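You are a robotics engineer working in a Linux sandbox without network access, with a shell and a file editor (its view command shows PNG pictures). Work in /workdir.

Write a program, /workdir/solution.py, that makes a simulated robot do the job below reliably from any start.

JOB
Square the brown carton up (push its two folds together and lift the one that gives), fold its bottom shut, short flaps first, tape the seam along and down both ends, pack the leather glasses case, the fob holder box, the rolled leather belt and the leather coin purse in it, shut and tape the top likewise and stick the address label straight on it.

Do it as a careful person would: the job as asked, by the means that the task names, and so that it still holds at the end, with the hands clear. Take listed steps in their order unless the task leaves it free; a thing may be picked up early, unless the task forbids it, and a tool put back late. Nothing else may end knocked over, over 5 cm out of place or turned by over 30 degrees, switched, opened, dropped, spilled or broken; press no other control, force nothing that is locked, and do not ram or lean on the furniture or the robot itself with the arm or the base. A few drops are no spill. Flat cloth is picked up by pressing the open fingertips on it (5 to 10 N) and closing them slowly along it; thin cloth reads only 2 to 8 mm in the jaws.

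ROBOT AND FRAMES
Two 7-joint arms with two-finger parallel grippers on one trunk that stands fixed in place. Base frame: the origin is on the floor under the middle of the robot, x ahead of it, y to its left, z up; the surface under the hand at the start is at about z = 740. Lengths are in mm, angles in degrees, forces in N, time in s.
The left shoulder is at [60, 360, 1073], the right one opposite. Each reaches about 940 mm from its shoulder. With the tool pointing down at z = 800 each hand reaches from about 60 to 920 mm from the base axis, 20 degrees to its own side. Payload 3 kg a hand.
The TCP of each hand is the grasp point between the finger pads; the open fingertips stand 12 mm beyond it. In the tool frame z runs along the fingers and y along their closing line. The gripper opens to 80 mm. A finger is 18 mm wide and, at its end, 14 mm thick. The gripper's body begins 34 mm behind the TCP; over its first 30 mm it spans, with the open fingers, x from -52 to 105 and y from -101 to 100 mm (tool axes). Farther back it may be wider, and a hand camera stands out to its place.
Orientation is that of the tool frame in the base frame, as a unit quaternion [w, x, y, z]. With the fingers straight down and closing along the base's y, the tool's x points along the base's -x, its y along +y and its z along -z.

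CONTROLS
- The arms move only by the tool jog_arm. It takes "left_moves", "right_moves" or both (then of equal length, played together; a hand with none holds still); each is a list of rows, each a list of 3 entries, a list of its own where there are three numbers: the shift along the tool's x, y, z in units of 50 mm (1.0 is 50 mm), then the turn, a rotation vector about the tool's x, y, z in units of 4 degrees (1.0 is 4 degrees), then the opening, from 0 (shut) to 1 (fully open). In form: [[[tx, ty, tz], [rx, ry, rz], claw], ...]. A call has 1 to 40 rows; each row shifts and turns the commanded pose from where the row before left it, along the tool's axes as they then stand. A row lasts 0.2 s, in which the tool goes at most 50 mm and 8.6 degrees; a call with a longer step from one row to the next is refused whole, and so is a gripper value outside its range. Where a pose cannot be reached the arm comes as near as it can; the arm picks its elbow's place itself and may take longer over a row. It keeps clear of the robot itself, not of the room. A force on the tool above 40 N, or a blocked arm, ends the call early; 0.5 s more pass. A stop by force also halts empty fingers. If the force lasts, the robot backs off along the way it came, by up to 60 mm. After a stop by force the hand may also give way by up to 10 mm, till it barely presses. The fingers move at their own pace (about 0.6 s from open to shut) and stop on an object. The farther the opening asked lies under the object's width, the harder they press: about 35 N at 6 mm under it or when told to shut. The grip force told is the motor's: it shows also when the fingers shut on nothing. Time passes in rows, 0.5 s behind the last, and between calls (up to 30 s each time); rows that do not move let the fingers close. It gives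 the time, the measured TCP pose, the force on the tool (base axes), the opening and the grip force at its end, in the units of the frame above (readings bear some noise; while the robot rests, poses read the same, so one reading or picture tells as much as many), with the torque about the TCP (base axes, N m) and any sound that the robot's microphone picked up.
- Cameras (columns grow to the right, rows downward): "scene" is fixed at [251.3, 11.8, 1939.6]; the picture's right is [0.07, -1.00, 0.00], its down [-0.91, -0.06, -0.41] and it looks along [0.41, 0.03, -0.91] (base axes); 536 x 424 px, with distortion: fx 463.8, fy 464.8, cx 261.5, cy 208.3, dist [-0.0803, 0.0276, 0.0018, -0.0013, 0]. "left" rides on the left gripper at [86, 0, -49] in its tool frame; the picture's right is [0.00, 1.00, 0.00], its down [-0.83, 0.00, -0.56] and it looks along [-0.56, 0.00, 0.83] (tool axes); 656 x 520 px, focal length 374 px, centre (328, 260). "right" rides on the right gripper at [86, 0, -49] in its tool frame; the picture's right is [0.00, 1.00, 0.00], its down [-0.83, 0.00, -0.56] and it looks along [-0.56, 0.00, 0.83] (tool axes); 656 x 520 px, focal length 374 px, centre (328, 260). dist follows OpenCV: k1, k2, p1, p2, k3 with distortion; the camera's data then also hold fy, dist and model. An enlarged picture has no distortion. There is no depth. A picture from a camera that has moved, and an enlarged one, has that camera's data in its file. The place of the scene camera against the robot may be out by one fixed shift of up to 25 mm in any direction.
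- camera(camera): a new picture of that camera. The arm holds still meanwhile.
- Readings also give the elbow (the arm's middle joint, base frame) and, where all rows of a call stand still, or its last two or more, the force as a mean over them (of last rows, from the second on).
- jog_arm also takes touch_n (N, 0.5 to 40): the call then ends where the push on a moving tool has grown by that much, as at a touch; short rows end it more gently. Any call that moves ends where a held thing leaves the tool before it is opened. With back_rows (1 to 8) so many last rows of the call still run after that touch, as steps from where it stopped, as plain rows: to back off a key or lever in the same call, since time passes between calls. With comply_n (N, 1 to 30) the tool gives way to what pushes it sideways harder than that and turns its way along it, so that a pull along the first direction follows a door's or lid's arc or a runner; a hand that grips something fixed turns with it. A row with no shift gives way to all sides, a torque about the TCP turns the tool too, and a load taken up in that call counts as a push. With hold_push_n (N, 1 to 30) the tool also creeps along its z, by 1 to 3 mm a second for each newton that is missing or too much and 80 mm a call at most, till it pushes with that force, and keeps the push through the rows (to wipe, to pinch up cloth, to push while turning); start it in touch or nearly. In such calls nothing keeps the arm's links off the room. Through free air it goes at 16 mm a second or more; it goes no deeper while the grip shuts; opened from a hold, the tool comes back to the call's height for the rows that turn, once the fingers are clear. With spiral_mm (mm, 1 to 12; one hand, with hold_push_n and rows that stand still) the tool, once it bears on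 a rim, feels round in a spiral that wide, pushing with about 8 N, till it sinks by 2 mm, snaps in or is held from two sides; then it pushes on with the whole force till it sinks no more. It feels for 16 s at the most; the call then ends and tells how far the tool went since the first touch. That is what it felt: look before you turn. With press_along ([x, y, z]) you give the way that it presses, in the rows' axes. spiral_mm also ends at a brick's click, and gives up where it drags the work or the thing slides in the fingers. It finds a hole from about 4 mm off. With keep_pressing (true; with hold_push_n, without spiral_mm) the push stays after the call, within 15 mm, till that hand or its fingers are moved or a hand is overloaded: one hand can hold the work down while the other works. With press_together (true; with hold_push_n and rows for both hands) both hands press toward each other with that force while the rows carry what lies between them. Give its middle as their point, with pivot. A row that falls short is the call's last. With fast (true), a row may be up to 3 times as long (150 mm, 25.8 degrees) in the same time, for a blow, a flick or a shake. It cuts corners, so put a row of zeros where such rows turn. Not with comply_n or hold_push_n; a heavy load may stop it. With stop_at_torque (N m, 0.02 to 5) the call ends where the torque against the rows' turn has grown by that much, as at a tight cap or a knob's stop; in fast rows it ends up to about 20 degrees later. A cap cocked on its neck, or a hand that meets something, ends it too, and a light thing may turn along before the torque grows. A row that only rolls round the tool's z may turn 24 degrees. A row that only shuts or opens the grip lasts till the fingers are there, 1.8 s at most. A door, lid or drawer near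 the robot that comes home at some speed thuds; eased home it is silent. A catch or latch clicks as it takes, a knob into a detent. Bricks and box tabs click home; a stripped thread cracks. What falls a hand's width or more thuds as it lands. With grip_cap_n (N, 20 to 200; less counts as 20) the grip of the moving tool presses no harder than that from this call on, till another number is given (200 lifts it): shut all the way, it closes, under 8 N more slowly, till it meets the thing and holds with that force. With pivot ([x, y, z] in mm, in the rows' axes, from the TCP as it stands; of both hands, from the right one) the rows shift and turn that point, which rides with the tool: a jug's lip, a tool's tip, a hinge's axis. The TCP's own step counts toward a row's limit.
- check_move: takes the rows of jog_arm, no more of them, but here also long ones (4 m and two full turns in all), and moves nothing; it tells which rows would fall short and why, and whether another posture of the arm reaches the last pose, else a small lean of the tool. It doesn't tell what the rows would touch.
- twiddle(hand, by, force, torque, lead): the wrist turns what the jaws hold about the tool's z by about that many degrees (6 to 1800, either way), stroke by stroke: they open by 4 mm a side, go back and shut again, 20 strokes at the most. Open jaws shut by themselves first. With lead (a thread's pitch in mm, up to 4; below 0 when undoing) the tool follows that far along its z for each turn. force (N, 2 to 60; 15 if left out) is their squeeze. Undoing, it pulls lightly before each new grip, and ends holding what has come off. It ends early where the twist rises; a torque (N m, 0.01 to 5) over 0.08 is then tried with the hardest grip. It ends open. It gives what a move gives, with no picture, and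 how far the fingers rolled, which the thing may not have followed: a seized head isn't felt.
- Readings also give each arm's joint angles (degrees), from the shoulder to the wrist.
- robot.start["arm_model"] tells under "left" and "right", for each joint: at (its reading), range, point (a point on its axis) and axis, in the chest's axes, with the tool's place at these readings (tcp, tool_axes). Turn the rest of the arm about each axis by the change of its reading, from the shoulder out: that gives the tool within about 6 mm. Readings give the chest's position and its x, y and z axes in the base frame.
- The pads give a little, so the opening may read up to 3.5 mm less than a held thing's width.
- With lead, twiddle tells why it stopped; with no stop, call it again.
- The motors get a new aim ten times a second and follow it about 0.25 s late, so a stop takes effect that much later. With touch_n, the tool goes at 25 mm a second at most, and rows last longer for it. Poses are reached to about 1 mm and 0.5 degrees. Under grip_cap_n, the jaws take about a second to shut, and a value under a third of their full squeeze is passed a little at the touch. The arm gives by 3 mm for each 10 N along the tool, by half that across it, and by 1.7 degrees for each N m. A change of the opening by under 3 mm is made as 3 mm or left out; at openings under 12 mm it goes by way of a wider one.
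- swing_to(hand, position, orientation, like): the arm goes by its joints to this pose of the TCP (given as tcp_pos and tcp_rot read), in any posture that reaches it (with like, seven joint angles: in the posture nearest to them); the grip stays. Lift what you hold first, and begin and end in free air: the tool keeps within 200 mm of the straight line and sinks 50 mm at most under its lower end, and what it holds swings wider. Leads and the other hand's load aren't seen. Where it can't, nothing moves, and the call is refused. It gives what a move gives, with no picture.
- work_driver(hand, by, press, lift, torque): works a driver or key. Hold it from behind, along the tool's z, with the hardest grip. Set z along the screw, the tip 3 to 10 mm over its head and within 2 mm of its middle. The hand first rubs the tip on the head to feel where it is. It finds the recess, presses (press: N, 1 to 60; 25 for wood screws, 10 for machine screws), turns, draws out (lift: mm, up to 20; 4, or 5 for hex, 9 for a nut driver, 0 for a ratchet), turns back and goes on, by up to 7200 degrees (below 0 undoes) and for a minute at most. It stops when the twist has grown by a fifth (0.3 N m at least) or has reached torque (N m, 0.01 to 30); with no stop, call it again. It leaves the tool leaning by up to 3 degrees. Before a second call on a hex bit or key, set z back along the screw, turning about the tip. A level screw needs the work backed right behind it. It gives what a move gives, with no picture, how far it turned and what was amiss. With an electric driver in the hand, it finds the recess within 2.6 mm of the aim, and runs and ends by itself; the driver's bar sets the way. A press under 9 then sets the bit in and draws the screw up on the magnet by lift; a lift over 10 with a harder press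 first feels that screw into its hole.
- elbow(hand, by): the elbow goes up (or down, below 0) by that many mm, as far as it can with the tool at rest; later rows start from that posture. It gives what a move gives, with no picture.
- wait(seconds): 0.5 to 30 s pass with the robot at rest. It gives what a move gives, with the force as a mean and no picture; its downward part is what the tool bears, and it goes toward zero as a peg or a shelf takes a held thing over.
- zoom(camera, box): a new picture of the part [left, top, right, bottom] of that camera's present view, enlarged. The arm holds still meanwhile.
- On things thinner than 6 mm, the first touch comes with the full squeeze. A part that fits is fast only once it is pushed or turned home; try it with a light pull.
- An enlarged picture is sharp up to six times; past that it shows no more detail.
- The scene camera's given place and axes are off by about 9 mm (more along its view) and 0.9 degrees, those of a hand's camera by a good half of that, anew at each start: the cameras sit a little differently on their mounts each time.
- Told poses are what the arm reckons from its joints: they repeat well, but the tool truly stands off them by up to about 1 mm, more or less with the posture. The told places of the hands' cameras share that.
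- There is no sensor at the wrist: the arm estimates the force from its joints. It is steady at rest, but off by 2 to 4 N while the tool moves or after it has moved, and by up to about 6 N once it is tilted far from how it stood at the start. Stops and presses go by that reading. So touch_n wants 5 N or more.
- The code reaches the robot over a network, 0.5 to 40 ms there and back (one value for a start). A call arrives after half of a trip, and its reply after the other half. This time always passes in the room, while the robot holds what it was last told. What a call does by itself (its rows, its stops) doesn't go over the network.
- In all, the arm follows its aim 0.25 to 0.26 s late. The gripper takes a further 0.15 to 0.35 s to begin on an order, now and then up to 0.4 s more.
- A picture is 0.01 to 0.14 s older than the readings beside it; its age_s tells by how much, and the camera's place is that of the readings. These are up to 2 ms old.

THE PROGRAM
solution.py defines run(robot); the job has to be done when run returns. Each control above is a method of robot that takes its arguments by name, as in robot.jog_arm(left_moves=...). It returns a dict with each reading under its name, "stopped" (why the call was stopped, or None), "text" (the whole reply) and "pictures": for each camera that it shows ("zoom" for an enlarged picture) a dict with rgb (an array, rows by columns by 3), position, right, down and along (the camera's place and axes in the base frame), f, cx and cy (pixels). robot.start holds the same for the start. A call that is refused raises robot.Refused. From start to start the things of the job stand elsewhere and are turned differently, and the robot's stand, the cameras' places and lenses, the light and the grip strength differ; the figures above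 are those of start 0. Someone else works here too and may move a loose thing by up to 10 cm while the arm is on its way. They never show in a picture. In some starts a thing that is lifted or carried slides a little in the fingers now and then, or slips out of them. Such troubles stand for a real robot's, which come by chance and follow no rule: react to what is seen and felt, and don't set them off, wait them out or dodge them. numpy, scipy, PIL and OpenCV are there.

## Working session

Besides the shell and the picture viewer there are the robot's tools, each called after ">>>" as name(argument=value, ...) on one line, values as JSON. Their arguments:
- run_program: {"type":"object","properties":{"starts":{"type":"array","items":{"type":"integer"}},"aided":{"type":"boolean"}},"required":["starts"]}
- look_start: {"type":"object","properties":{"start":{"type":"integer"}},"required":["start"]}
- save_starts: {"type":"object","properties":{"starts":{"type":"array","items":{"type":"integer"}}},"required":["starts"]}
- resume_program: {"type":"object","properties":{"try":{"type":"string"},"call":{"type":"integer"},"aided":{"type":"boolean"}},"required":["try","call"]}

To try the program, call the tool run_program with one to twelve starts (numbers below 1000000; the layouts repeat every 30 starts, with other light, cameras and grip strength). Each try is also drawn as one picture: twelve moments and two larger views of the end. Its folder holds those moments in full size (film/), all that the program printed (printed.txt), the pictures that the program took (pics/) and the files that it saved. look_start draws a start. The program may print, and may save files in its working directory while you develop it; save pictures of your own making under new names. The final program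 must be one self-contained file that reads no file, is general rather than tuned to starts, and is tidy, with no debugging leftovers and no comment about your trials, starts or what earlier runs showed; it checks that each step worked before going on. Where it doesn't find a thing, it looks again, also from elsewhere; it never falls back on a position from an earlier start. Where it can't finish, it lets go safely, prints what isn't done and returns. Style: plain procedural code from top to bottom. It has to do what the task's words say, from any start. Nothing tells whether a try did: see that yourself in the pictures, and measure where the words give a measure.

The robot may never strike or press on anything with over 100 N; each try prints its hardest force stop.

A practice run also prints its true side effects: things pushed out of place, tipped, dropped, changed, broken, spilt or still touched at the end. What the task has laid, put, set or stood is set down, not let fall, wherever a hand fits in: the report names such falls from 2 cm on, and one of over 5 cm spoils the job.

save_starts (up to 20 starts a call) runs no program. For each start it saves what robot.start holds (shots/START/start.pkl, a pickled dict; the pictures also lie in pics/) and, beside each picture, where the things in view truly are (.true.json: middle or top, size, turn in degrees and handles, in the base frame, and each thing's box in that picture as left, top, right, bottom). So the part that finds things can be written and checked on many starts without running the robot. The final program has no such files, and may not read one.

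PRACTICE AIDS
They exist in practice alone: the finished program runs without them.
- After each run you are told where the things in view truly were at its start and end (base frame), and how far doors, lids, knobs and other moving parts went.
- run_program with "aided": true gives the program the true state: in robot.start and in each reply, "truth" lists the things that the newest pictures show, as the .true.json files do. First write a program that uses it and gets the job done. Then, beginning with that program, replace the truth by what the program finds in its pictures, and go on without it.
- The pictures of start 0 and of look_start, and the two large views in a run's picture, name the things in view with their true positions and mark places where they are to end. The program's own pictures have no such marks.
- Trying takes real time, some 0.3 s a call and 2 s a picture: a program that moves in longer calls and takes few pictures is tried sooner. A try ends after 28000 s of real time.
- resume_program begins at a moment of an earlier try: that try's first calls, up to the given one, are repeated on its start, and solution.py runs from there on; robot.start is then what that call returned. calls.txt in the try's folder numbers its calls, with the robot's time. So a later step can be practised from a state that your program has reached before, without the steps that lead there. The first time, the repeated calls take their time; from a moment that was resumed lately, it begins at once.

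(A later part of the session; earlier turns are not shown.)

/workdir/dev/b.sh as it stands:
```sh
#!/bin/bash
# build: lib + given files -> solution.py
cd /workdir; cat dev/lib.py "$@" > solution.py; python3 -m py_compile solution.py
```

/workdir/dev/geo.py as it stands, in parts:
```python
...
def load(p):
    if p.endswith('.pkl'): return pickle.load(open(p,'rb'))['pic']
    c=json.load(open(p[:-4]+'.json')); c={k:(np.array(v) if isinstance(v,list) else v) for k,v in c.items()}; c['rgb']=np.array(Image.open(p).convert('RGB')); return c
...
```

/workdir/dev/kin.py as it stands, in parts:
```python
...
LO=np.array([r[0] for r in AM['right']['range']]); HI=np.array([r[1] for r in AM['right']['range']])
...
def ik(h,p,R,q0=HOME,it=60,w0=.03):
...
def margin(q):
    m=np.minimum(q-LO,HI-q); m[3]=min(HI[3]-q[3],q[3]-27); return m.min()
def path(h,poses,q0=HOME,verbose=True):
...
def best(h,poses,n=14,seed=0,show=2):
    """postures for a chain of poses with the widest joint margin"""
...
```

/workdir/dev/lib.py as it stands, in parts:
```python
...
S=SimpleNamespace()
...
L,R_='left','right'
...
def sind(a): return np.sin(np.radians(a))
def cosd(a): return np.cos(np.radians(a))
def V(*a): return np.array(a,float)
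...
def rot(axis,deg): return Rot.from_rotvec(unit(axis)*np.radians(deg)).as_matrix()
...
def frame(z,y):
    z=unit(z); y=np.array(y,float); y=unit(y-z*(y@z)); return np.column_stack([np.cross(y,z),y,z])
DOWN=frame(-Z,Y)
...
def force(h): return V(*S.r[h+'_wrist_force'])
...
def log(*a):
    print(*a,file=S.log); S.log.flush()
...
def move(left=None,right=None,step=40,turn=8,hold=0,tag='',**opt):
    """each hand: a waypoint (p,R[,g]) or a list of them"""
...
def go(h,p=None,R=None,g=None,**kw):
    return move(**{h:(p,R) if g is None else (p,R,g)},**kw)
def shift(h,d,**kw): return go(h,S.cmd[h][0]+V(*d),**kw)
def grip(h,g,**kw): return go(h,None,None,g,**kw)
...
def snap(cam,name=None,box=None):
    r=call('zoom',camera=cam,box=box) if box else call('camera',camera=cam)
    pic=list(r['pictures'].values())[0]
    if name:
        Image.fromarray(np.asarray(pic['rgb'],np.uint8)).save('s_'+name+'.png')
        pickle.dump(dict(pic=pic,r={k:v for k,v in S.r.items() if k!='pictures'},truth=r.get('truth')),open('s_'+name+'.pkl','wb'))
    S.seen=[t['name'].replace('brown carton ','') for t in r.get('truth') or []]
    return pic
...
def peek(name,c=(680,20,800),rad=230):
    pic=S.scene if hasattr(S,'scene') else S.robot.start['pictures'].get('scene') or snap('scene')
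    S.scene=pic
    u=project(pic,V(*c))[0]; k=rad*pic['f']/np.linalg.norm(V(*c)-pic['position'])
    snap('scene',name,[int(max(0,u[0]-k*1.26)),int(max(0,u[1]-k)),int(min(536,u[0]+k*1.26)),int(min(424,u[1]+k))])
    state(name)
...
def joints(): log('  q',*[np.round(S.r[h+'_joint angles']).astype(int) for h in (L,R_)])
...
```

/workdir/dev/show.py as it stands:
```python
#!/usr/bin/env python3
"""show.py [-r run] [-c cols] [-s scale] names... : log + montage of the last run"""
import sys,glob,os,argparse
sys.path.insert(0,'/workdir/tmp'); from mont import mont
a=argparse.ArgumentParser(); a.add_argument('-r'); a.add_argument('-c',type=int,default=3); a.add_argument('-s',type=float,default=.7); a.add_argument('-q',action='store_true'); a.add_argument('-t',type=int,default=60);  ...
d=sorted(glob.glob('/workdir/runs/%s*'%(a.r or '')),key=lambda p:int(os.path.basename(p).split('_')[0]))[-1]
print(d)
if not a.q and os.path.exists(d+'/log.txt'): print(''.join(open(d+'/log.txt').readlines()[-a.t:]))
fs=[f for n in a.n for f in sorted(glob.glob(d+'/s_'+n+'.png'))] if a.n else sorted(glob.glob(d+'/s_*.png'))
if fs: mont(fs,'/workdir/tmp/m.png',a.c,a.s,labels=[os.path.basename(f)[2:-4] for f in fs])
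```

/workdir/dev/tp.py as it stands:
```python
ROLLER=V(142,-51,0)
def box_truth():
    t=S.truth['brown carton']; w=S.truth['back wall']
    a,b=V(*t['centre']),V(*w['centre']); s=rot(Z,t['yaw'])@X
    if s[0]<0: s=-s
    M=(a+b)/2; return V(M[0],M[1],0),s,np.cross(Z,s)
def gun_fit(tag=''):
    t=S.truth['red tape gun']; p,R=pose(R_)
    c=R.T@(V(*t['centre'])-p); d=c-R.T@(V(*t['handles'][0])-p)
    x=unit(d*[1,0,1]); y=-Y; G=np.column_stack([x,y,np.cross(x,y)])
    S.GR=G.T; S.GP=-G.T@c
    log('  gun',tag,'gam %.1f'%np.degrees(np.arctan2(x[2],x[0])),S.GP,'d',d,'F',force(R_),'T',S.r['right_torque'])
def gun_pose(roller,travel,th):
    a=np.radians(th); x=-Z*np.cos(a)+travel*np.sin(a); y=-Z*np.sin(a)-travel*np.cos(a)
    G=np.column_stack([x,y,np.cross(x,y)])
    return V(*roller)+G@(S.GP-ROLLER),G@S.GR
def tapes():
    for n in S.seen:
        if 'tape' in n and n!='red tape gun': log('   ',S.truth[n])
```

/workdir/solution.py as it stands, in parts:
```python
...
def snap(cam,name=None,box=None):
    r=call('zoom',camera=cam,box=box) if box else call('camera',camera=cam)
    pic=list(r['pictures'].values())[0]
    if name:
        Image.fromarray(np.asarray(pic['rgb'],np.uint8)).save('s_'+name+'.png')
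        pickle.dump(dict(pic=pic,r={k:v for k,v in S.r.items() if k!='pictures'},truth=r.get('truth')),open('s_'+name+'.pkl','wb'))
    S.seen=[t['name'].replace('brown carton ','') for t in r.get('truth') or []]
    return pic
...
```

View /workdir/tmp/m.png

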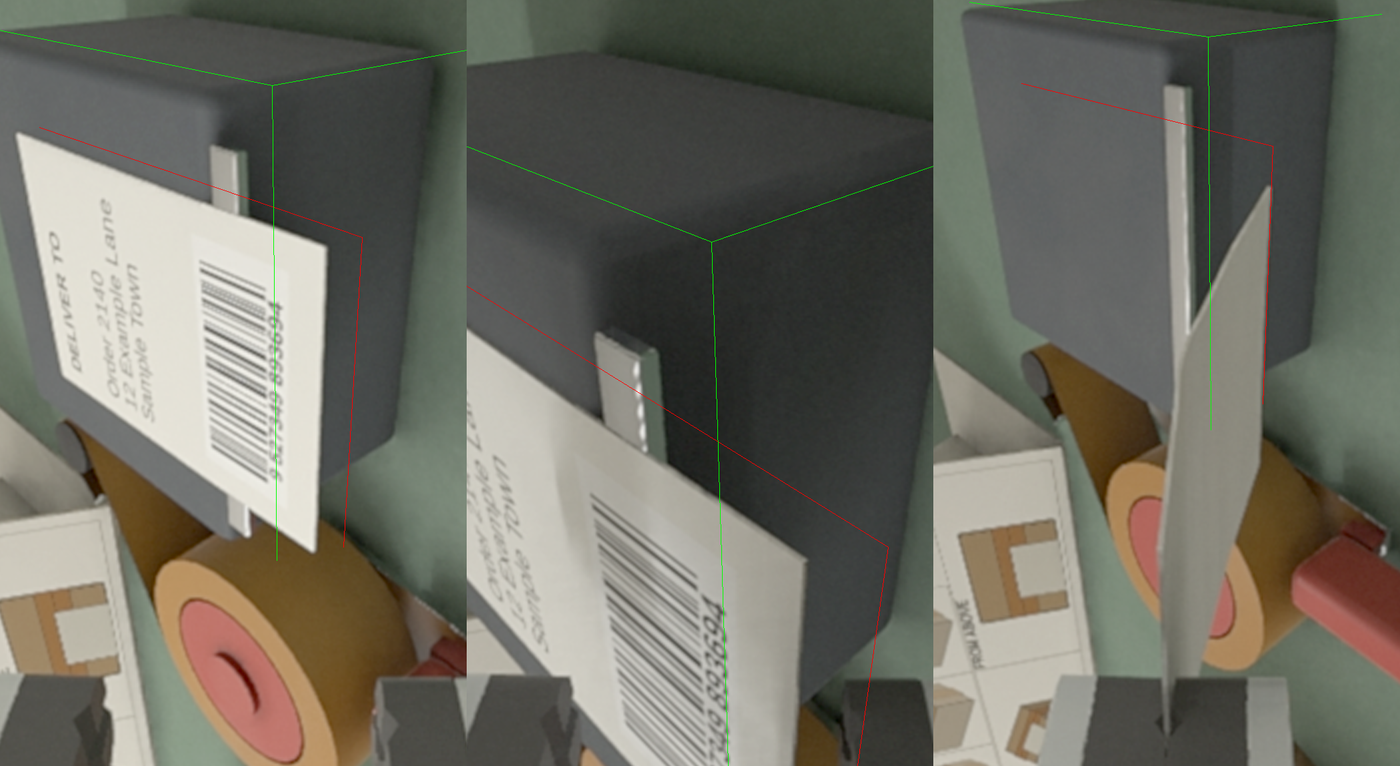

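```bash
cd /workdir; cat > dev/e19.py <<'E'
def lab(tag):
    snap('scene'); t=S.truth['address label']; log('  lab',tag,{k:v for k,v in t.items() if k not in('name','box','size')},force(R_),S.r['right_opening'])
def main():
    S.grip[R_]=0
    peek('0',(700,-100,800),330)
    M,s,w=box_truth(); log(M,s); T=45; H=911
    R=frame(s*cosd(T)-Z*sind(T),-(s*sind(T)+Z*cosd(T)))
    if R[:,0]@w>0: R=frame(R[:,2],-R[:,1])
    at=lambda a,h:(M+w*25+s*a+Z*(H+h),R)
    S.strict=False
    go(R_,S.cmd[R_][0]+Z*130); go(R_,*at(-10,130),tag='over'); joints(); lab('over'); snap('right','1')
    for a,h in((-10,95),(-15,85),(-30,70),(-42,50),(-50,30),(-53,22)):
        go(R_,*at(a,h),step=5,hold=2,tag='dn'); lab(h); snap('right','2_%03d'%(100-h))
    RL=frame(-Z,w); pl=lambda a,b,h:(M+w*(25+b)+s*a+Z*(H+12+h),RL,.4)
    move(left=[(V(620,300,1020),rot(Z,0)@DOWN),pl(45,100,60),pl(45,0,40)]); move(left=pl(45,0,-4),step=5,hold=2,tag='press'); lab('p')
    grip(R_,.3,hold=2); lab('open'); snap('right','3')
    shift(R_,-s*20,step=4); lab('back');snap('right','4'); shift(R_,-s*20+Z*10,step=4); lab('back'); snap('right','5')
    shift(R_,-s*40+Z*60-w*200); 
    move(left=pl(-50,0,-4),step=8,hold=2,tag='wipe'); lab('w'); move(left=pl(-50,0,80)); snap('left','6'); move(left=(V(600,350,1050),DOWN)); peek('7',rad=170); lab('end')
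E
dev/b.sh dev/tp.py dev/e19.py
```

```text
(no output)
```

>>> resume_program(try="045_start27", call=244, aided=true)

```text
start 27: the program ran to its end; ended at 456 s after 44 calls; force stops 1, the hardest at 40 N; side effects: none; picture: runs/046_start27/film.png
truly, at the start (base frame, mm): brown carton middle [730.0, 90.0, 742.0], turned -90.0 degrees; leather glasses case middle [825.0, 335.0, 761.0], turned -93.0 degrees; brown carton inside top [688.0, 90.0, 813.0], turned -90.0 degrees; fob holder box middle [730.0, 335.0, 763.0], turned -86.0 degrees; rolled leather belt middle [635.0, 385.0, 760.0], turned 120.0 degrees; leather coin purse middle [638.0, 285.0, 757.0], turned -2.0 degrees; address label middle [774.0, -405.0, 815.0], turned -90.0 degrees; brown carton right bottom flap middle [651.0, -80.0, 744.0], turned to -0.0 degrees (shut 90.0, open 0.0); brown carton back bottom flap middle [647.0, -50.0, 751.0], turned to 0.0 degrees (shut 90.0, open 0.0); red tape gun middle [740.0, -249.0, 769.0], turned 0.0 degrees; brown carton back wall middle [731.0, -50.0, 751.0], turned to 178.0 degrees (shut 90.0, open 0.0); brown carton back top flap middle [814.0, -50.0, 751.0], turned to 0.0 degrees (shut 90.0, open 0.0); brown carton left bottom flap middle [651.0, 120.0, 748.0], turned to 0.0 degrees (shut 90.0, open 0.0); brown carton front bottom flap middle [647.0, 90.0, 742.0], turned to 0.0 degrees (shut 90.0, open 0.0); label feeder middle [800.0, -405.0, 777.0], turned -90.0 degrees; order board middle [730.0, 335.0, 743.0], turned -90.0 degrees
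truly, at the end (base frame, mm): brown carton middle [664.0, 76.0, 859.0], turned 155.0 degrees; leather glasses case middle [825.0, 335.0, 761.0], turned -93.0 degrees; brown carton inside top [633.0, 11.0, 901.0], turned 155.0 degrees; fob holder box middle [730.0, 335.0, 763.0], turned -86.0 degrees; rolled leather belt middle [635.0, 385.0, 760.0], turned 120.0 degrees; leather coin purse middle [638.0, 285.0, 757.0], turned -2.0 degrees; address label middle [643.0, 33.0, 910.0], turned -116.0 degrees; brown carton right bottom flap middle [573.0, 39.0, 903.0], turned to 89.6 degrees (shut 90.0, open 0.0); brown carton front bottom flap middle [648.0, 43.0, 908.0], turned to 89.0 degrees (shut 90.0, open 0.0); brown carton back bottom flap middle [617.0, -22.0, 908.0], turned to 88.9 degrees (shut 90.0, open 0.0); brown carton right wall middle [540.0, 54.0, 859.0], turned to 89.6 degrees (shut 90.0, open 0.0); brown carton back wall middle [601.0, -54.0, 859.0], turned to 90.4 degrees (shut 90.0, open 0.0); brown carton left bottom flap middle [692.0, -17.0, 903.0], turned to 89.6 degrees (shut 90.0, open 0.0); brown carton right top flap middle [541.0, 54.0, 779.0], turned to 1.0 degrees (shut 90.0, open 0.0); brown carton left wall middle [725.0, -33.0, 859.0], turned to 89.6 degrees (shut 90.0, open 0.0); brown carton back top flap middle [602.0, -54.0, 775.0], turned to 0.3 degrees (shut 90.0, open 0.0)
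truly, parts that move: brown carton right bottom flap turns from 90 (shut) to 0 (open) degrees: -0 at the start, -0 to 89.6 on the way, 89.6 at the end; brown carton back bottom flap turns from 90 (shut) to 0 (open) degrees: 0 at the start, 0 to 89 on the way, 88.9 at the end; brown carton back wall turns from 90 (shut) to 0 (open) degrees: 178 at the start, 90.4 to 178 on the way, 90.4 at the end; brown carton back top flap turns from 90 (shut) to 0 (open) degrees: 0 at the start, 0 to 0.3 on the way, 0.3 at the end; brown carton left bottom flap turns from 90 (shut) to 0 (open) degrees: 0 at the start, 0 to 89.6 on the way, 89.6 at the end; brown carton front bottom flap turns from 90 (shut) to 0 (open) degrees: 0 at the start, 0 to 89 on the way, 89 at the end; brown carton right wall turns from 90 (shut) to 0 (open) degrees: 89.6 at the start, 89.6 to 89.6 on the way, 89.6 at the end; brown carton front top flap turns from 90 (shut) to 0 (open) degrees: 0.7 at the start, -1.3 to 0.8 on the way, -0 at the end
```

```bash
cd /workdir; python3 dev/show.py -c 4 -s .5 1 2_* 3 4 5 6 7
```

```text
/workdir/runs/046_start27
  ## 2 0 @702,84,859 y158.0 t90 bw=90 fbf=88 rbf=89
[675.5  17.5   0. ] [ 0.9 -0.4 -0. ]
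4 over r (676 44 1042) e(0 -1 0|0) F(0 0 1) o0
  q [-15   4  16 126  -1  51   2] [-108  -32  141   96  -31   40   -6]
  lab over {'centre': [709.0, 30.0, 995.0], 'yaw': -112.0, 'tilt': 55, 'foot_top_z': [950.0, 1040.0]} [0.  0.4 0.9] 0.2
7 dn r (676 45 1007) e(0 0 1|0) F(1 1 2) o0
  lab 95 {'centre': [709.0, 31.0, 960.0], 'yaw': -112.0, 'tilt': 55, 'foot_top_z': [915.0, 1006.0]} [1.1 1.1 1.5] 0.2
10 dn r (671 46 997) e(0 -0 1|0) F(2 0 2) o0
  lab 85 {'centre': [707.0, 32.0, 953.0], 'yaw': -112.0, 'tilt': 50, 'foot_top_z': [910.0, 996.0]} [1.5 0.3 1.8] 0.2
13 dn r (658 52 982) e(0 -0 1|0) F(1 3 1) o0
  lab 70 {'centre': [699.0, 35.0, 945.0], 'yaw': -112.0, 'tilt': 39, 'foot_top_z': [910.0, 981.0]} [1.4 3.  1.3] 0.2
16 dn r (646 57 962) e(0 0 2|0) F(0 1 2) o0
  lab 50 {'centre': [693.0, 38.0, 935.0], 'yaw': -112.0, 'tilt': 26, 'foot_top_z': [910.0, 961.0]} [0.1 0.9 1.6] 0.2
19 dn r (639 59 942) e(1 -0 1|0) F(1 -0 2) o0
  lab 30 {'centre': [688.0, 40.0, 925.0], 'yaw': -112.0, 'tilt': 3, 'foot_top_z': [910.0, 941.0]} [ 1.3 -0.1  1.8] 0.2
22 dn r (637 61 938) e(1 0 4|1) F(3 1 7) o0
  lab 22 {'centre': [685.0, 41.0, 923.0], 'yaw': -112.0, 'tilt': 1, 'foot_top_z': [909.0, 937.0]} [2.8 0.8 7.2] 0.4
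26 press l (732 34 927) e(5 10 8|5) F(15 24 14) o32
  lab p {'centre': [684.0, 31.0, 920.0], 'yaw': -114.0, 'tilt': 1, 'foot_top_z': [909.0, 931.0]} [-13.9 -19.5  -1.3] 2.2
  lab open {'centre': [680.0, 28.0, 919.0], 'yaw': -114.0, 'tilt': 1, 'foot_top_z': [909.0, 928.0]} [ -8.  -15.    8.4] 22.0
  lab back {'centre': [667.0, 34.0, 919.0], 'yaw': -115.0, 'tilt': 8, 'foot_top_z': [909.0, 928.0]} [  4.4 -24.1   7.6] 22.7
  lab back {'centre': [659.0, 26.0, 910.0], 'yaw': -116.0, 'tilt': 1, 'foot_top_z': [909.0, 912.0]} [0.4 1.3 0.5] 24.4
37  r (570 31 960) e(84 126 -43|0) F(-1 2 -1) o24
    !  ['right hand out of reach, approached as far as the arm can: row 2 (row 2: the arm would meet the other arm; short by 16.0 mm and 0.0 degrees)']
38 wipe l (712 28 922) e(73 -31 3|0) F(5 2 6) o32
    !  ['left hand out of reach, approached as far as the arm can: row 3 (row 3: the arm would meet the other arm; short by 8.0 mm and 0.0 degrees)']
  lab w {'centre': [645.0, 32.0, 910.0], 'yaw': -116.0, 'tilt': 1, 'foot_top_z': [909.0, 911.0]} [-1.3  0.7  0.1] 24.4
42  l (633 107 1008) e(33 -243 -42|16) F(7 1 -2) o32
    ! stopped in row 3 (left hand): the force on the tool passed its limit at 40 N (the readings are from after the  []
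  ## 43 7 @664,76,859 y155.0 t90 bbf=88 bw=90 fbf=89 lbf=89 rbf=89
  lab end {'centre': [643.0, 33.0, 910.0], 'yaw': -116.0, 'tilt': 1, 'foot_top_z': [909.0, 911.0]} [-6.5 -0.7  3.6] 24.4
```

View /workdir/tmp/m.png

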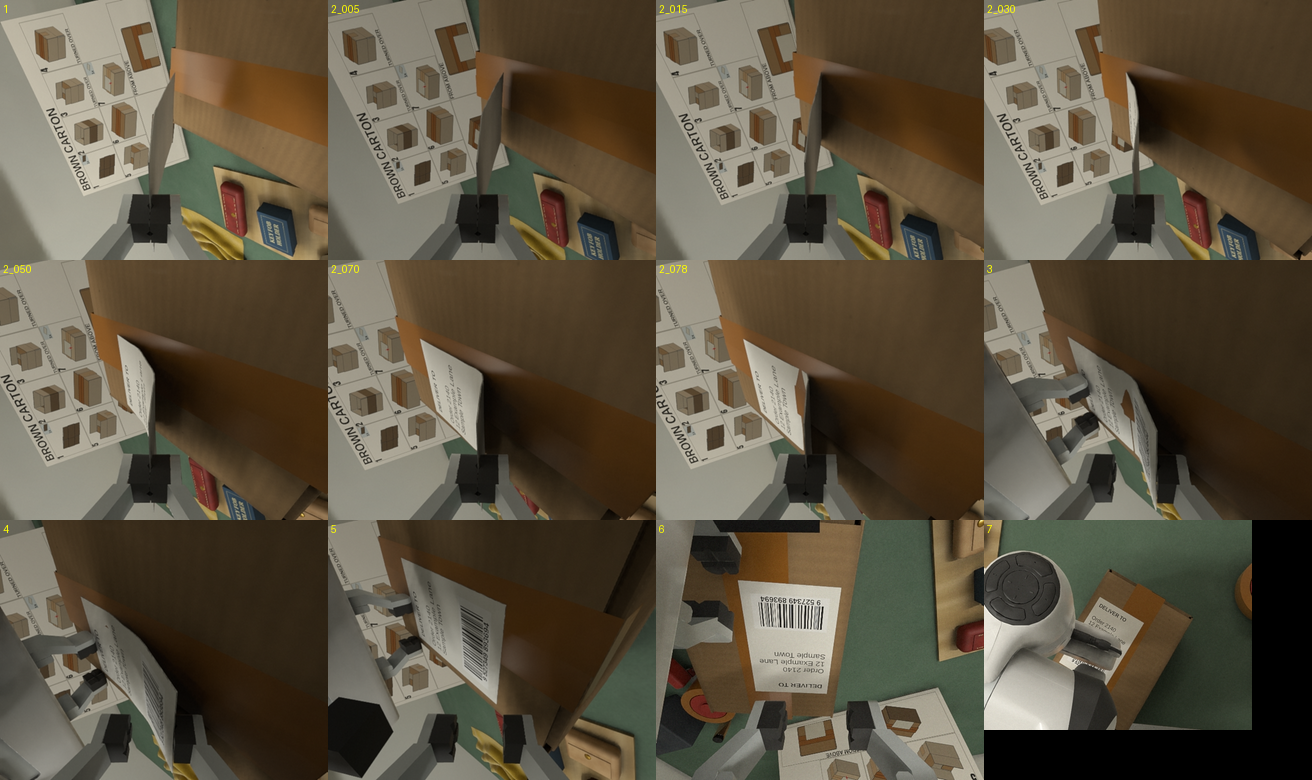

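```bash
cd /workdir
cat > tmp/k4.py <<'E'
import sys; sys.path.insert(0,'/workdir/dev')
from lib import *; from tp import *; import kin
S.GR=frame((sind(25),0,-cosd(25)),-Y); S.GP=V(-38,-18,0)
for sa in (0,-15,-30,-45):
  for M in ((680,0),(680,-50),(720,-50)):
    s=rot(Z,sa)@X; Mm=V(*M,0); print('s',sa,'M',M)
    for T in (911,843):
        at=lambda a,z,th: gun_pose(Mm+s*a+Z*z,-s,th)
        P=[at(135,T-40,0),at(112,T,0),at(60,T+7,-10),at(-20,T+7,-25),at(-100,T+7,-38),at(-112,T,-45),at(-112,T-78,-45),at(-135,T-78,-38),at(-140,T+30,-38)]
        kin.best('right',P,n=7,show=1)
E
time python3 tmp/k4.py; python3 - <<'E'
import json,glob,numpy as np,pickle
zs=set()
for s in range(30):
    for f in glob.glob('/workdir/shots/%d/pics/*.true.json'%s):
        for t in json.load(open(f))['things']:
            if 'foot_top_z' in t: zs.add((t['name'],tuple(t['foot_top_z']),tuple(t['size'])))
for z in sorted(zs): print(z)
import cv2; print(cv2.__version__, hasattr(cv2,'SIFT_create'))
E
```

```text
('address label', (814.0, 816.0), (76.0, 114.0, 0.0))
('brown carton', (740.0, 743.0), (200.0, 96.0, 4.0))
('fob holder box', (746.0, 780.0), (88.0, 55.0, 34.0))
('label feeder', (740.0, 815.0), (120.0, 118.0, 75.0))
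('leather coin purse', (746.0, 768.0), (78.0, 54.0, 22.0))
('leather glasses case', (746.0, 776.0), (145.0, 52.0, 30.0))
('order board', (740.0, 746.0), (200.0, 290.0, 6.0))
('red tape gun', (740.0, 798.0), (307.0, 125.0, 58.0))
('rolled leather belt', (746.0, 774.0), (58.0, 58.0, 28.0))
4.12.0 TrueTraceback (most recent call last):
  File "/workdir/tmp/k4.py", line 2, in <module>
    from lib import *; from tp import *; import kin
                       ^^^^^^^^^^^^^^^^
  File "/workdir/dev/tp.py", line 1, in <module>
    ROLLER=V(142,-51,0)
           ^
NameError: name 'V' is not defined

real	0m0.447s
user	0m0.495s
sys	0m0.052s
```

```bash
cd /workdir; sed -i 's/from lib import \*; from tp import \*; import kin/exec(open("\/workdir\/dev\/lib.py").read()+open("\/workdir\/dev\/tp.py").read()); import kin/' tmp/k4.py; time OMP_NUM_THREADS=1 python3 tmp/k4.py
```

```text
s 0 M (680, 0)
  r none
  r err 1 marg -0 [  2  81  52  27  14  66 -88] -> [ -54   62   91  155    5  -23 -113] elb [ 377 -282 1070]
s 0 M (680, -50)
  r err 0 marg 12 [  3  64  19  40  50  71 -94] -> [ -13  -26   38  150  109   58 -163] elb [ 376 -315 1143]
  r err 0 marg 7 [-11  77  60  45   8  61 -89] -> [ -66   65   94  160    7  -17 -118] elb [ 385 -351 1101]
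s 0 M (720, -50)
  r none
  r none
s -15 M (680, 0)
  r err 45 marg 0 [  0  49  23  67  58  47 -98] -> [  12   -9   34  133  140   22 -183] elb [ 347 -325 1224]
  r err 39 marg 0 [   0   54   24   67   60   45 -104] -> [  66   -1  -21  135  151   27 -199] elb [ 360 -325 1198]
s -15 M (680, -50)
  r err 15 marg 0 [  -3   46   21   71   60   51 -101] -> [ -21  -30   60  144  131   40 -160] elb [ 342 -345 1237]
  r err 52 marg 0 [  -3   51   22   71   62   49 -107] -> [  28   -7   12  142  144   31 -193] elb [ 355 -346 1212]
s -15 M (720, -50)
  r err 14 marg 0 [  0  57  20  52  53  55 -94] -> [  -2  -11   40  136  128   30 -173] elb [ 368 -334 1180]
  r err 32 marg 0 [  0  62  20  53  55  53 -99] -> [  39   -2   -1  137  139   31 -191] elb [ 375 -333 1155]
s -30 M (680, 0)
  r err 51 marg 0 [  -5   39   28   85   70   30 -104] -> [ 135   60  -93  126  141   31 -128] elb [ 317 -342 1274]
  r err 67 marg 0 [  -6   45   30   84   74   27 -113] -> [ 133   68  -87  128  153   35 -131] elb [ 337 -346 1245]
s -30 M (680, -50)
  r err 67 marg 0 [  -7   36   24   87   73   35 -107] -> [  58   -3  -14  125  164   12 -209] elb [ 308 -356 1285]
  r err 102 marg 0 [  -8   42   26   87   76   33 -115] -> [ 135   56  -89  135  154   36 -145] elb [ 329 -362 1258]
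s -30 M (720, -50)
  r err 52 marg 0 [  -6   44   24   76   64   36 -100] -> [ 131   41  -92  127  143   29 -149] elb [ 335 -355 1249]
  r err 72 marg 0 [  -7   50   26   76   67   33 -107] -> [ 126   51  -86  130  153   37 -149] elb [ 351 -358 1222]
s -45 M (680, 0)
  r err 0 marg 7 [ -10   33   35   94   90   13 -117] -> [ 124   66  -83  109  126   11 -101] elb [ 292 -353 1303]
  r err 0 marg 12 [ -20   58   36   77 -109  -20   62] -> [ -14   38   71  119 -138   48   77] elb [ 361 -417 1186]
s -45 M (680, -50)
  r err 0 marg 3 [ -17   49   27   71 -119  -30   82] -> [ -35   37   89  125 -132   45   69] elb [ 346 -410 1223]
  r err 0 marg 7 [ -24   57   36   76 -115  -24   66] -> [ -27   40   80  126 -141   49   77] elb [ 356 -438 1187]
s -45 M (720, -50)
  r err 0 marg 7 [ -11   36   31   89   79   18 -109] -> [ 121   67  -86  113  134   19 -110] elb [ 307 -366 1287]
  r err 4 marg 0 [ -14   44   35   88   86   16 -121] -> [ 120   76  -83  113  145   22 -112] elb [ 330 -378 1255]
real	0m5.272s
user	0m5.164s
sys	0m0.032s
```

```bash
cd /workdir; cat >> dev/kin.py <<'E'
def sols(h,p,R,n=60,seed=0):
    rs=np.random.RandomState(seed); out=[]
    for k in range(n):
        q0=LO+(HI-LO)*rs.uniform(.08,.92,7); q0[1]=rs.uniform(-40,70); q0[0]=rs.uniform(-90,90); q0[2]=rs.uniform(-90,90)
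        q,e=ik(h,np.array(p,float),R,q0,it=45,w0=.02)
        if e<1.5: out.append((margin(q),q))
    out.sort(key=lambda t:-t[0]); res=[]
    for m,q in out:
        if all(np.abs(q-r[1]).max()>45 for r in res): res.append((m,q))
    return res
def show(h,p,R,k=3,n=30):
    print(np.round(p).astype(int),' | '.join('m%d %s'%(m,' '.join('%d'%a for a in q)) for m,q in sols(h,p,R,n)[:k]))
E
cat > tmp/k4.py <<'E'
exec(open("/workdir/dev/lib.py").read()+open("/workdir/dev/tp.py").read()); import sys; sys.path.insert(0,'/workdir/dev'); import kin
S.GR=frame((sind(25),0,-cosd(25)),-Y); S.GP=V(-38,-18,0)
for sa,M in ((-5,(660,-40)),(-15,(680,-40)),(-30,(720,-30)),(-45,(720,0)),(-60,(720,0))):
    s=rot(Z,sa)@X; Mm=V(*M,0); print('s',sa,'M',M)
    for T in (911,843):
        at=lambda a,z,th: gun_pose(Mm+s*a+Z*z,-s,th)
        for P in [at(125,T-40,0),at(-100,T+7,-38),at(-112,T-78,-45)]:
            kin.show('right',*P)
E
time OMP_NUM_THREADS=1 python3 tmp/k4.py; grep -h '  q' runs/038_start27/log.txt runs/036_start27/log.txt
```

```text
s -5 M (660, -40)
[ 817  -54 1051] m42 -16 55 48 69 31 50 -93 | m39 14 46 -4 66 74 67 -105 | m29 -134 -64 114 67 120 93 -102
[ 476  -24 1080] m33 118 -65 -91 135 -129 2 15 | m30 60 -13 -25 143 114 32 -177 | m27 -61 71 88 137 -121 6 3
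[445 -21 984] m19 -46 -34 82 154 140 67 -180 | m18 132 46 -94 155 144 74 -172 | m9 117 -89 -101 141 -150 15 6
[817 -54 983] m42 -8 55 35 69 45 51 -104 | m40 34 57 -39 67 102 80 -111 | m28 -135 -68 117 68 122 91 -107
[ 476  -24 1012] m26 -46 -23 76 147 127 60 -173 | m23 127 48 -97 150 135 77 -160 | m22 121 -76 -98 134 -141 6 15
[445 -21 916] m14 -62 -40 101 153 149 76 -184 | m14 117 40 -78 153 149 76 -184 | m13 -51 59 77 139 150 18 90
s -15 M (680, -40)
[ 833  -81 1051] m47 -13 48 39 74 45 42 -97 | m45 40 52 -48 72 106 76 -104 | m32 -131 -62 113 73 121 86 -101
[ 501    8 1080] m30 -42 -36 75 141 133 50 -157 | m26 132 54 -102 143 137 62 -145 | m25 124 -71 -88 133 -138 18 26
[471  16 984] m10 -49 -41 91 146 153 56 -174 | m8 130 48 -88 147 155 59 -168 | m2 -54 87 81 138 -161 28 25
[833 -81 983] m47 -8 51 30 74 55 43 -106 | m45 33 53 -35 72 102 70 -111 | m31 -132 -66 116 74 124 84 -106
[ 501    8 1012] m22 -52 -30 88 141 141 52 -169 | m19 127 46 -91 143 144 61 -157 | m15 -54 82 84 133 -148 22 23
[471  16 916] m6 103 23 -61 144 157 55 -198 | m1 -38 44 71 137 162 32 98 | m1 -60 -44 106 145 162 62 -179
s -30 M (720, -30)
[ 857 -109 1051] m51 -14 47 40 78 50 27 -95 | m49 38 47 -40 76 105 58 -102 | m35 -127 -63 110 78 126 74 -96
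[ 560   62 1080] m19 122 58 -90 125 144 40 -135 | m19 -57 -60 89 126 144 41 -133 | m19 -42 66 89 123 -144 33 43
[533  78 984] m0 -37 66 80 128 -163 42 54 | m0 -55 -73 98 127 163 40 -143 | m0 123 71 -81 127 164 40 -145
[ 857 -109  983] m49 -4 48 25 76 69 31 -108 | m49 25 47 -19 76 98 50 -110 | m33 -130 -65 117 78 127 70 -102
[ 560   62 1012] m9 118 61 -82 126 154 42 -142 | m9 -60 -62 96 126 154 43 -140 | m8 -40 71 83 124 -155 35 48
[533  78 916] 
s -45 M (720, 0)
[ 832 -112 1051] m59 34 35 -23 87 104 33 -107 | m44 -8 38 35 87 78 11 -108 | m39 -118 -54 114 90 124 54 -97
[ 589  131 1080] m30 -4 24 51 108 -133 28 82 | m28 113 69 -82 105 135 18 -108 | m27 -66 -65 99 104 136 15 -114
[567 153 984] m21 14 29 35 111 -142 39 90 | m13 115 85 -79 102 150 13 -113 | m12 -64 -86 100 102 149 14 -112
[ 832 -112  983] m52 30 40 -18 86 111 33 -116 | m45 -6 44 32 84 91 12 -123 | m32 -120 -58 118 90 131 54 -102
[ 589  131 1012] m21 3 28 43 109 -142 32 92 | m17 -66 -79 99 105 146 20 -110 | m16 113 78 -80 105 147 19 -111
[567 153 916] m16 23 34 26 109 -147 43 98 | m5 102 61 -63 99 -158 13 -189 | m4 114 94 -77 99 159 13 -113
s -60 M (720, 0)
[ 799 -137 1051] m42 40 30 -25 94 121 18 -115 | m40 -38 57 63 90 -121 7 70 | m36 1 31 23 89 123 3 -138
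[ 628  160 1080] m45 6 32 46 99 -118 45 72 | m37 50 24 -7 97 -105 27 81 | m34 -86 -45 112 96 -79 1 83
[612 187 984] m39 20 39 35 97 -124 52 77 | m25 -77 -72 102 101 -33 -7 58 | m25 102 73 -77 102 -28 -7 54
[ 799 -137  983] m30 39 35 -25 94 133 22 -126 | m28 -40 69 67 90 -135 11 72 | m24 -110 -56 114 99 139 40 -101
[ 628  160 1012] m38 11 36 41 100 -125 47 80 | m26 53 30 -10 97 -113 29 92 | m23 -78 -75 111 92 92 -2 -58
[612 187 916] m34 24 45 30 96 -129 54 83 | m16 -78 -82 103 99 -27 -8 62 | m15 102 83 -74 101 -9 -9 44
  q [  -8   49   37   80    3   63 -100] [ 114   14  -68  118  164   15 -191]
  q [  -8   49   37   80    3   63 -100] [ 134   45  -85  124  160   23 -164]
  q [  -8   49   37   80    3   63 -100] [ 133   50  -84  125  161   26 -160]
  q [  -8   49   37   80    3   63 -100] [ 132   54  -82  126  164   28 -159]
  q [  -8   49   37   80    3   63 -100] [ 132   61  -82  126  164   30 -152]
  q [  -8   49   37   80    3   63 -100] [ 130   54  -82  126  157   31 -147]
  q [  -8   49   37   79    3   63 -100] [ 126   47  -82  126  149   34 -142]
  q [  -8   49   37   80    3   63 -100] [ 121   41  -81  125  142   37 -135]
  q [ 11  24  20 111 -11  47   7] [ -21   24   34  103   75   38 -112]
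  q [ 11  24  20 111 -11  47   7] [  -6   40   32   86   68   26 -105]
real	0m12.502s
user	0m12.467s
sys	0m0.033s
```

```bash
mkdir -p /workdir/src; cd /workdir; cat > src/1_base.py <<'E'
"""Erects a flat carton, packs it, tapes it shut and labels it.

Lengths are in mm and angles in degrees, all in the base frame. A pose is a pair
(position, rotation matrix); a waypoint may add the gripper's opening as a third entry.
"""
from itertools import combinations
from types import SimpleNamespace

import cv2
import numpy as np
from scipy.optimize import least_squares
from scipy.spatial.transform import Rotation

LEFT, RIGHT = 'left', 'right'
SIDE = {LEFT: 1, RIGHT: -1}
X, Y, Z = np.eye(3)
TABLE = 740.0
TIP = 12.0                  # fingertips beyond the TCP

bot = SimpleNamespace(robot=None, reading=None, aim={}, claw={}, fix={}, heard='')


class Failed(Exception):
    """A step did not work."""


# ---------------------------------------------------------------- geometry

def vec(*values):
    return np.array(values, float)


def unit(v):
    return v / np.linalg.norm(v, axis=-1, keepdims=True)


def sin(angle):
    return np.sin(np.radians(angle))


def cos(angle):
    return np.cos(np.radians(angle))


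def wrap(angle, period=360):
    return (angle + period / 2) % period - period / 2


def heading(angle):
    return vec(cos(angle), sin(angle), 0)


def bearing(v):
    return np.degrees(np.arctan2(v[1], v[0]))


def turn(axis, angle):
    return Rotation.from_rotvec(axis * angle, degrees=True).as_matrix()


def turn_between(a, b):
    """Rotation vector from orientation a to b, in a's axes."""
    return Rotation.from_matrix(a.T @ b).as_rotvec(degrees=True)


def tool(along, closing):
    """Orientation with the fingers pointing along one way and closing along another."""
    z = unit(along)
    y = unit(closing - z * (closing @ z))
    return np.column_stack([np.cross(y, z), y, z])


def down(yaw=0):
    """Fingers straight down, the hand camera looking toward the heading yaw."""
    return tool(-Z, heading(yaw + 90))


def by_tip(point, rotation, x=0, y=0):
    """Pose that brings the point (x, y) of the fingertips' plane to a place."""
    return point - rotation @ vec(x, y, TIP), rotation


# ---------------------------------------------------------------- motion

def command(name, **arguments):
    try:
        reply = getattr(bot.robot, name)(**arguments)
    except bot.robot.Refused as refusal:
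        raise Failed(f'{name} was refused: {refusal}')
    if 'left_tcp_pos' in reply:
        bot.reading = reply
    bot.heard += ''.join(line for line in reply['text'].splitlines() if 'heard' in line)
    return reply


def pose(hand):
    w, x, y, z = bot.reading[hand + '_tcp_rot']
    return vec(*bot.reading[hand + '_tcp_pos']), Rotation.from_quat([x, y, z, w]).as_matrix()


def force(hand):
    return vec(*bot.reading[hand + '_wrist_force'])


def opening(hand):
    return bot.reading[hand + '_opening']


def plan_rows(paths, step, sweep):
    """Rows that take each hand through its waypoints in step, and where each hand ends."""
    now = {hand: (*bot.aim[hand], bot.claw[hand]) for hand in paths}
    rows = {hand: [] for hand in paths}
    for k in range(max(map(len, paths.values()))):
        legs = {}
        for hand, path in paths.items():
            place, rotation, claw = now[hand]
            goal = path[min(k, len(path) - 1)]
            now[hand] = goal[0], goal[1], goal[2] if len(goal) > 2 else claw
            legs[hand] = goal[0] - place, rotation, turn_between(rotation, goal[1])
        count = int(np.ceil(max(max(np.linalg.norm(way) / step, np.linalg.norm(spin) / sweep, 0.5)
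                                for way, _, spin in legs.values())))
        for hand, (way, rotation, spin) in legs.items():
            for i in range(count):
                axes = rotation @ turn(spin, i / count)
                rows[hand].append([list(axes.T @ way / count / 50), list(spin / count / 4),
                                   float(now[hand][2])])
    return rows, now


def move(step=45, sweep=8, rest=0, **paths):
    """Take the named hands through a waypoint, or a list of them, at step mm and sweep degrees a row."""
    paths = {hand: path if isinstance(path, list) else [path] for hand, path in paths.items()}
    rows, ends = plan_rows(paths, step, sweep)
    for hand in paths:
        rows[hand] += [[[0, 0, 0], [0, 0, 0], float(ends[hand][2])]] * rest
        bot.claw[hand] = ends[hand][2]
    for first in range(0, max(map(len, rows.values())), 40):
        reply = command('jog_arm', **{hand + '_moves': rows[hand][first:first + 40] for hand in paths})
        if reply['stopped'] or 'out of reach' in reply['text']:
            for hand in paths:
                bot.aim[hand] = pose(hand)
            raise Failed(reply['stopped'] or 'a pose was out of reach')
    for hand in paths:
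        bot.aim[hand] = ends[hand][:2]


def go(hand, path, **pace):
    move(**{hand: path}, **pace)


def shifted(hand, way):
    return bot.aim[hand][0] + way, bot.aim[hand][1]


def grip(hand, claw):
    go(hand, (*bot.aim[hand], claw), rest=2)


def swing(hand, goal, joints):
    """Go through free air to a pose, in the arm posture nearest to the given joint angles."""
    x, y, z, w = Rotation.from_matrix(goal[1]).as_quat().tolist()
    reply = command('swing_to', hand=hand, position=goal[0].tolist(), orientation=[w, x, y, z],
                    like=[float(angle) for angle in joints])
    bot.aim[hand] = pose(hand) if reply['stopped'] else goal[:2]
    if reply['stopped']:
        raise Failed(reply['stopped'])


def ready(hand, yaw=0, place=(480, 420, 1050)):
    """Swing a hand to its own side, fingers down, in the plain elbow-up posture."""
    place = vec(*place) * vec(1, SIDE[hand], 1)
    swing(hand, (place, down(yaw)), [8 * SIDE[hand], -10, 0, 135, 0, 55, 8 * SIDE[hand] - yaw])


E
cat > src/2_cameras.py <<'E'
# ---------------------------------------------------------------- cameras

def corrected(picture, fix):
    """The picture with its camera's place and axes set right by a shift and a turn in its mount."""
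    mount = picture.mount
    return SimpleNamespace(**{**vars(picture), 'place': picture.told_place + mount @ fix[:3],
                              'axes': turn(mount @ fix[3:], 1) @ picture.told_axes})


def take(camera, box=None):
    reply = command('zoom', camera=camera, box=box) if box else command('camera', camera=camera)
    data = next(iter(reply['pictures'].values()))
    picture = SimpleNamespace(
        camera=camera, rgb=np.asarray(data['rgb'], np.uint8), f=data['f'], centre=vec(data['cx'], data['cy']),
        told_place=vec(*data['position']), mount=pose(camera)[1] if camera in SIDE else np.eye(3),
        told_axes=np.column_stack([unit(vec(*data[axis])) for axis in ('right', 'down', 'along')]))
    return corrected(picture, bot.fix[camera])


def project(picture, points):
    seen = (points - picture.place) @ picture.axes
    return picture.centre + picture.f * seen[..., :2] / np.maximum(seen[..., 2:], 1)


def rays(picture, pixels):
    flat = (pixels - picture.centre) / picture.f
    return unit(np.concatenate([flat, np.ones_like(flat[..., :1])], -1) @ picture.axes.T)


def on_level(picture, pixels, height):
    """Where the pixels' rays meet a level plane."""
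    ways = rays(picture, pixels)
    return picture.place + ways * (height - picture.place[2]) / np.minimum(ways[..., 2:], -1e-3)


def overhead(middle, radius):
    """An enlarged scene picture of everything within a radius of a point."""
    height, width = bot.scene.rgb.shape[:2]
    half = radius * bot.scene.f / np.linalg.norm(middle - bot.scene.place) * vec(width / height, 1)
    half = np.minimum(half, vec(width, height) / 2)
    centre = np.clip(project(bot.scene, middle), half, vec(width, height) - half)
    return take('scene', [int(edge) for edge in (*(centre - half), *(centre + half))])


def features(picture):
    grey = cv2.cvtColor(picture.rgb, cv2.COLOR_RGB2GRAY)
    grey = cv2.normalize(cv2.GaussianBlur(grey, (0, 0), 0.7), None, 0, 255, cv2.NORM_MINMAX)
    points, marks = cv2.SIFT_create(1500, contrastThreshold=0.015, enable_precise_upscale=True
                                    ).detectAndCompute(grey, None)
    return np.array([point.pt for point in points]), marks


def ray_gaps(a, b, pixels_a, pixels_b):
    """How far the rays of matched pixels miss each other (in pixels), and where they come closest."""
    u, v, base = rays(a, pixels_a), rays(b, pixels_b), b.place - a.place
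    normal = np.cross(u, v)
    size = np.linalg.norm(normal, axis=1) + 1e-9
    range_a = np.sum(np.cross(base, v) * normal, 1) / size ** 2
    range_b = np.sum(np.cross(base, u) * normal, 1) / size ** 2
    gaps = normal @ base / size / np.hypot(range_a / a.f, range_b / b.f)
    return gaps, a.place + u * range_a[:, None]


def fit_cameras(pictures):
    """Find the three cameras' mounting errors, so that the rays of features seen twice meet."""
    found, pairs = [features(picture) for picture in pictures], []
    for i, j in combinations(range(len(pictures)), 2):
        if np.linalg.norm(pictures[i].place - pictures[j].place) < 60:
            continue
        matches = [best for best, second in cv2.BFMatcher().knnMatch(found[i][1], found[j][1], k=2)
                   if best.distance < 0.75 * second.distance]
        if len(matches) < 5:
            continue
        a, b = found[i][0][[m.queryIdx for m in matches]], found[j][0][[m.trainIdx for m in matches]]
        gaps, points = ray_gaps(pictures[i], pictures[j], a, b)
        keep = (abs(gaps) < 70) & (abs(points - vec(800, 0, 850)) < vec(400, 650, 220)).all(1)
        if keep.sum() >= 5:
            pairs.append((i, j, a[keep], b[keep]))
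    names = ['scene', LEFT, RIGHT]
    spread = np.repeat([15, 0.8, 4, 0.5, 4, 0.5], 3)

    def misses(fixes):
        fix = dict(zip(names, fixes.reshape(3, 6)))
        views = [corrected(picture, fix[picture.camera]) for picture in pictures]
        return np.concatenate([ray_gaps(views[i], views[j], a, b)[0] for i, j, a, b in pairs]
                              + [0.5 * fixes / spread])

    fixes = np.zeros(18)
    for scale in (10, 3, 1):
        fixes = least_squares(misses, fixes, loss='cauchy', f_scale=scale, x_scale=spread, max_nfev=25).x
    bot.fix = dict(zip(names, fixes.reshape(3, 6)))
    bot.scene = corrected(bot.scene, bot.fix['scene'])
    return np.sum(abs(misses(fixes)) < 1)


def calibrate_cameras():
    """Look at the table's things from several sides with each hand, and from above."""
    bot.scene = take('scene')
    pictures = []
    for hand, side in SIDE.items():
        ready(hand)
    for hand, side in SIDE.items():
        for x, y, z, yaw, lean in ((660, 370, 980, 0, 0), (700, 370, 1000, 0, -25), (720, 420, 980, -75, 0),
                                   (720, 120, 1000, -20, 10), (700, 60, 1020, 10, -15), (720, 260, 980, 65, 0)):
            rotation = turn(heading(side * yaw - 90), lean) @ down(side * yaw)
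            go(hand, (vec(x, side * y, z), rotation), rest=1)
            pictures.append(take(hand))
        ready(hand)
    for middle in (740, 340, 760), (980, 0, 830), (770, -380, 800):
        pictures.append(overhead(vec(*middle), 170))
    if fit_cameras(pictures) < 100:
        raise Failed('the cameras could not be matched to each other')


E
cat > src/hook.py <<'E'


# ================================================================ development hooks (never in the final build)
import pickle, os, time, sys
from PIL import Image
np.set_printoptions(precision=1, suppress=True, linewidth=170)
D = SimpleNamespace(n=0, truth={}, seen=[], log=None, verbose=False, t0=0)
def log(*a):
    print(*a, file=D.log); D.log.flush()
def note(r):
    if r.get('truth') is not None and r.get('pictures'):
        D.seen = []
        for t in r['truth']:
            n = t['name'].replace('brown carton ', ''); D.truth[n] = t; D.seen.append(n)
_command, _move, _take, _swing = command, move, take, swing
def command(name, **kw):
    D.n += 1
    r = _command(name, **kw); note(r)
    odd = [l[:170] for l in r['text'].split('\n') if 'heard' in l or 'reach' in l or 'stopped' in l]
    if odd and name != 'check_move' and odd != ['heard: rip']: log('  !', D.n, odd)
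    return r
def caller():
    f = sys._getframe(2)
    while f.f_code.co_name in ('go', 'grip', 'move', 'ready', 'overhead', 'take', 'swing') or f.f_code.co_name.startswith('<'): f = f.f_back
    return '%s:%d' % (f.f_code.co_name, f.f_lineno)
def margin(h):
    q = np.array(bot.reading[h + '_joint angles']); lo = np.array([-164, -99, -164, 6, -164, -33, -209]); hi = np.array([164, 99, 164, 174, 164, 179, 119])
    return np.minimum(q - lo, hi - q).min()
def move(step=45, sweep=8, rest=0, **paths):
    who = caller()
    try: _move(step, sweep, rest, **paths)
    except Failed:
        log('  FAIL', who, *[np.round(bot.reading[h + '_joint angles']).astype(int) for h in paths], *[pose(h)[0] for h in paths]); raise
    for h in paths:
        e = pose(h)[0] - bot.aim[h][0]; m = margin(h)
        if D.verbose or np.linalg.norm(e) > 2.5 or m < 4:
            log('%d %s %s (%.0f %.0f %.0f) e(%.0f %.0f %.0f) F(%.0f %.0f %.0f) o%.0f' % (D.n, who, h[0], *pose(h)[0], *e, *force(h), opening(h)), np.round(bot.reading[h + '_joint angles']).astype(int) if m < 8 else '')
def take(camera, box=None):
    p = _take(camera, box)
    pickle.dump(dict(pic=vars(p), who=caller(), truth={n: D.truth[n] for n in D.seen}, fix=bot.fix, reading={k: v for k, v in bot.reading.items() if k not in ('pictures', 'truth', 'arm_model')}), open('p_%03d.pkl' % D.n, 'wb'))
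    return p
def joints(): log('  q', *[np.round(bot.reading[h + '_joint angles']).astype(int) for h in SIDE])
def state(tag=''):
    o = []
    for n in D.seen:
        t = D.truth[n]
        if 'now' in t and abs(t['now']) > 1.5 and (n not in ('left wall', 'right wall') or 'back wall' not in D.seen): o.append('%s=%d' % (''.join(w[0] for w in n.split()), t['now']))
        elif n == 'brown carton': o.append('@%d,%d,%d y%s t%s' % (*t['centre'], t.get('yaw'), t.get('tilt')))
    log('  ##', D.n, tag, ' '.join(sorted(o)))
def peek(name, c=(680, 0, 800), rad=260):
    Image.fromarray(overhead(vec(*c), rad).rgb).save('s_%s.png' % name); state(name)
def snap(h, name): Image.fromarray(take(h).rgb).save('s_%s.png' % name)
def dev_begin(robot):
    D.log = open('log.txt', 'w'); D.t0 = time.time()
    bot.robot, bot.reading = robot, robot.start; note(robot.start)
    for h in SIDE:
        bot.aim[h] = pose(h); bot.claw[h] = 0 if robot.start[h + '_gripper_force'] > 5 else min(1, opening(h) / 80)
    bot.fix = {c: np.zeros(6) for c in ('scene', LEFT, RIGHT)}
def run(robot):
    dev_begin(robot)
    try: main()
    except Failed as e:
        log('FAILED', e); peek('fail', rad=400)
    log('real s %.0f robot s %.0f calls %d' % (time.time() - D.t0, bot.reading['t'], D.n))
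E
cat > dev/mk.sh <<'E'
#!/bin/bash
# dev build: src parts + hook + experiment -> solution.py
cd /workdir; cat src/[0-9]_*.py src/hook.py "$@" > solution.py; python3 -m py_compile solution.py
E
chmod +x dev/mk.sh; cat > dev/x1.py <<'E'
def main():
    t=time.process_time(); calibrate_cameras(); log(bot.fix, time.process_time()-t)
    peek('0',(730,0,760),330); peek('1',(730,0,750),220)
E
dev/mk.sh dev/x1.py
```

```text
(no output)
```

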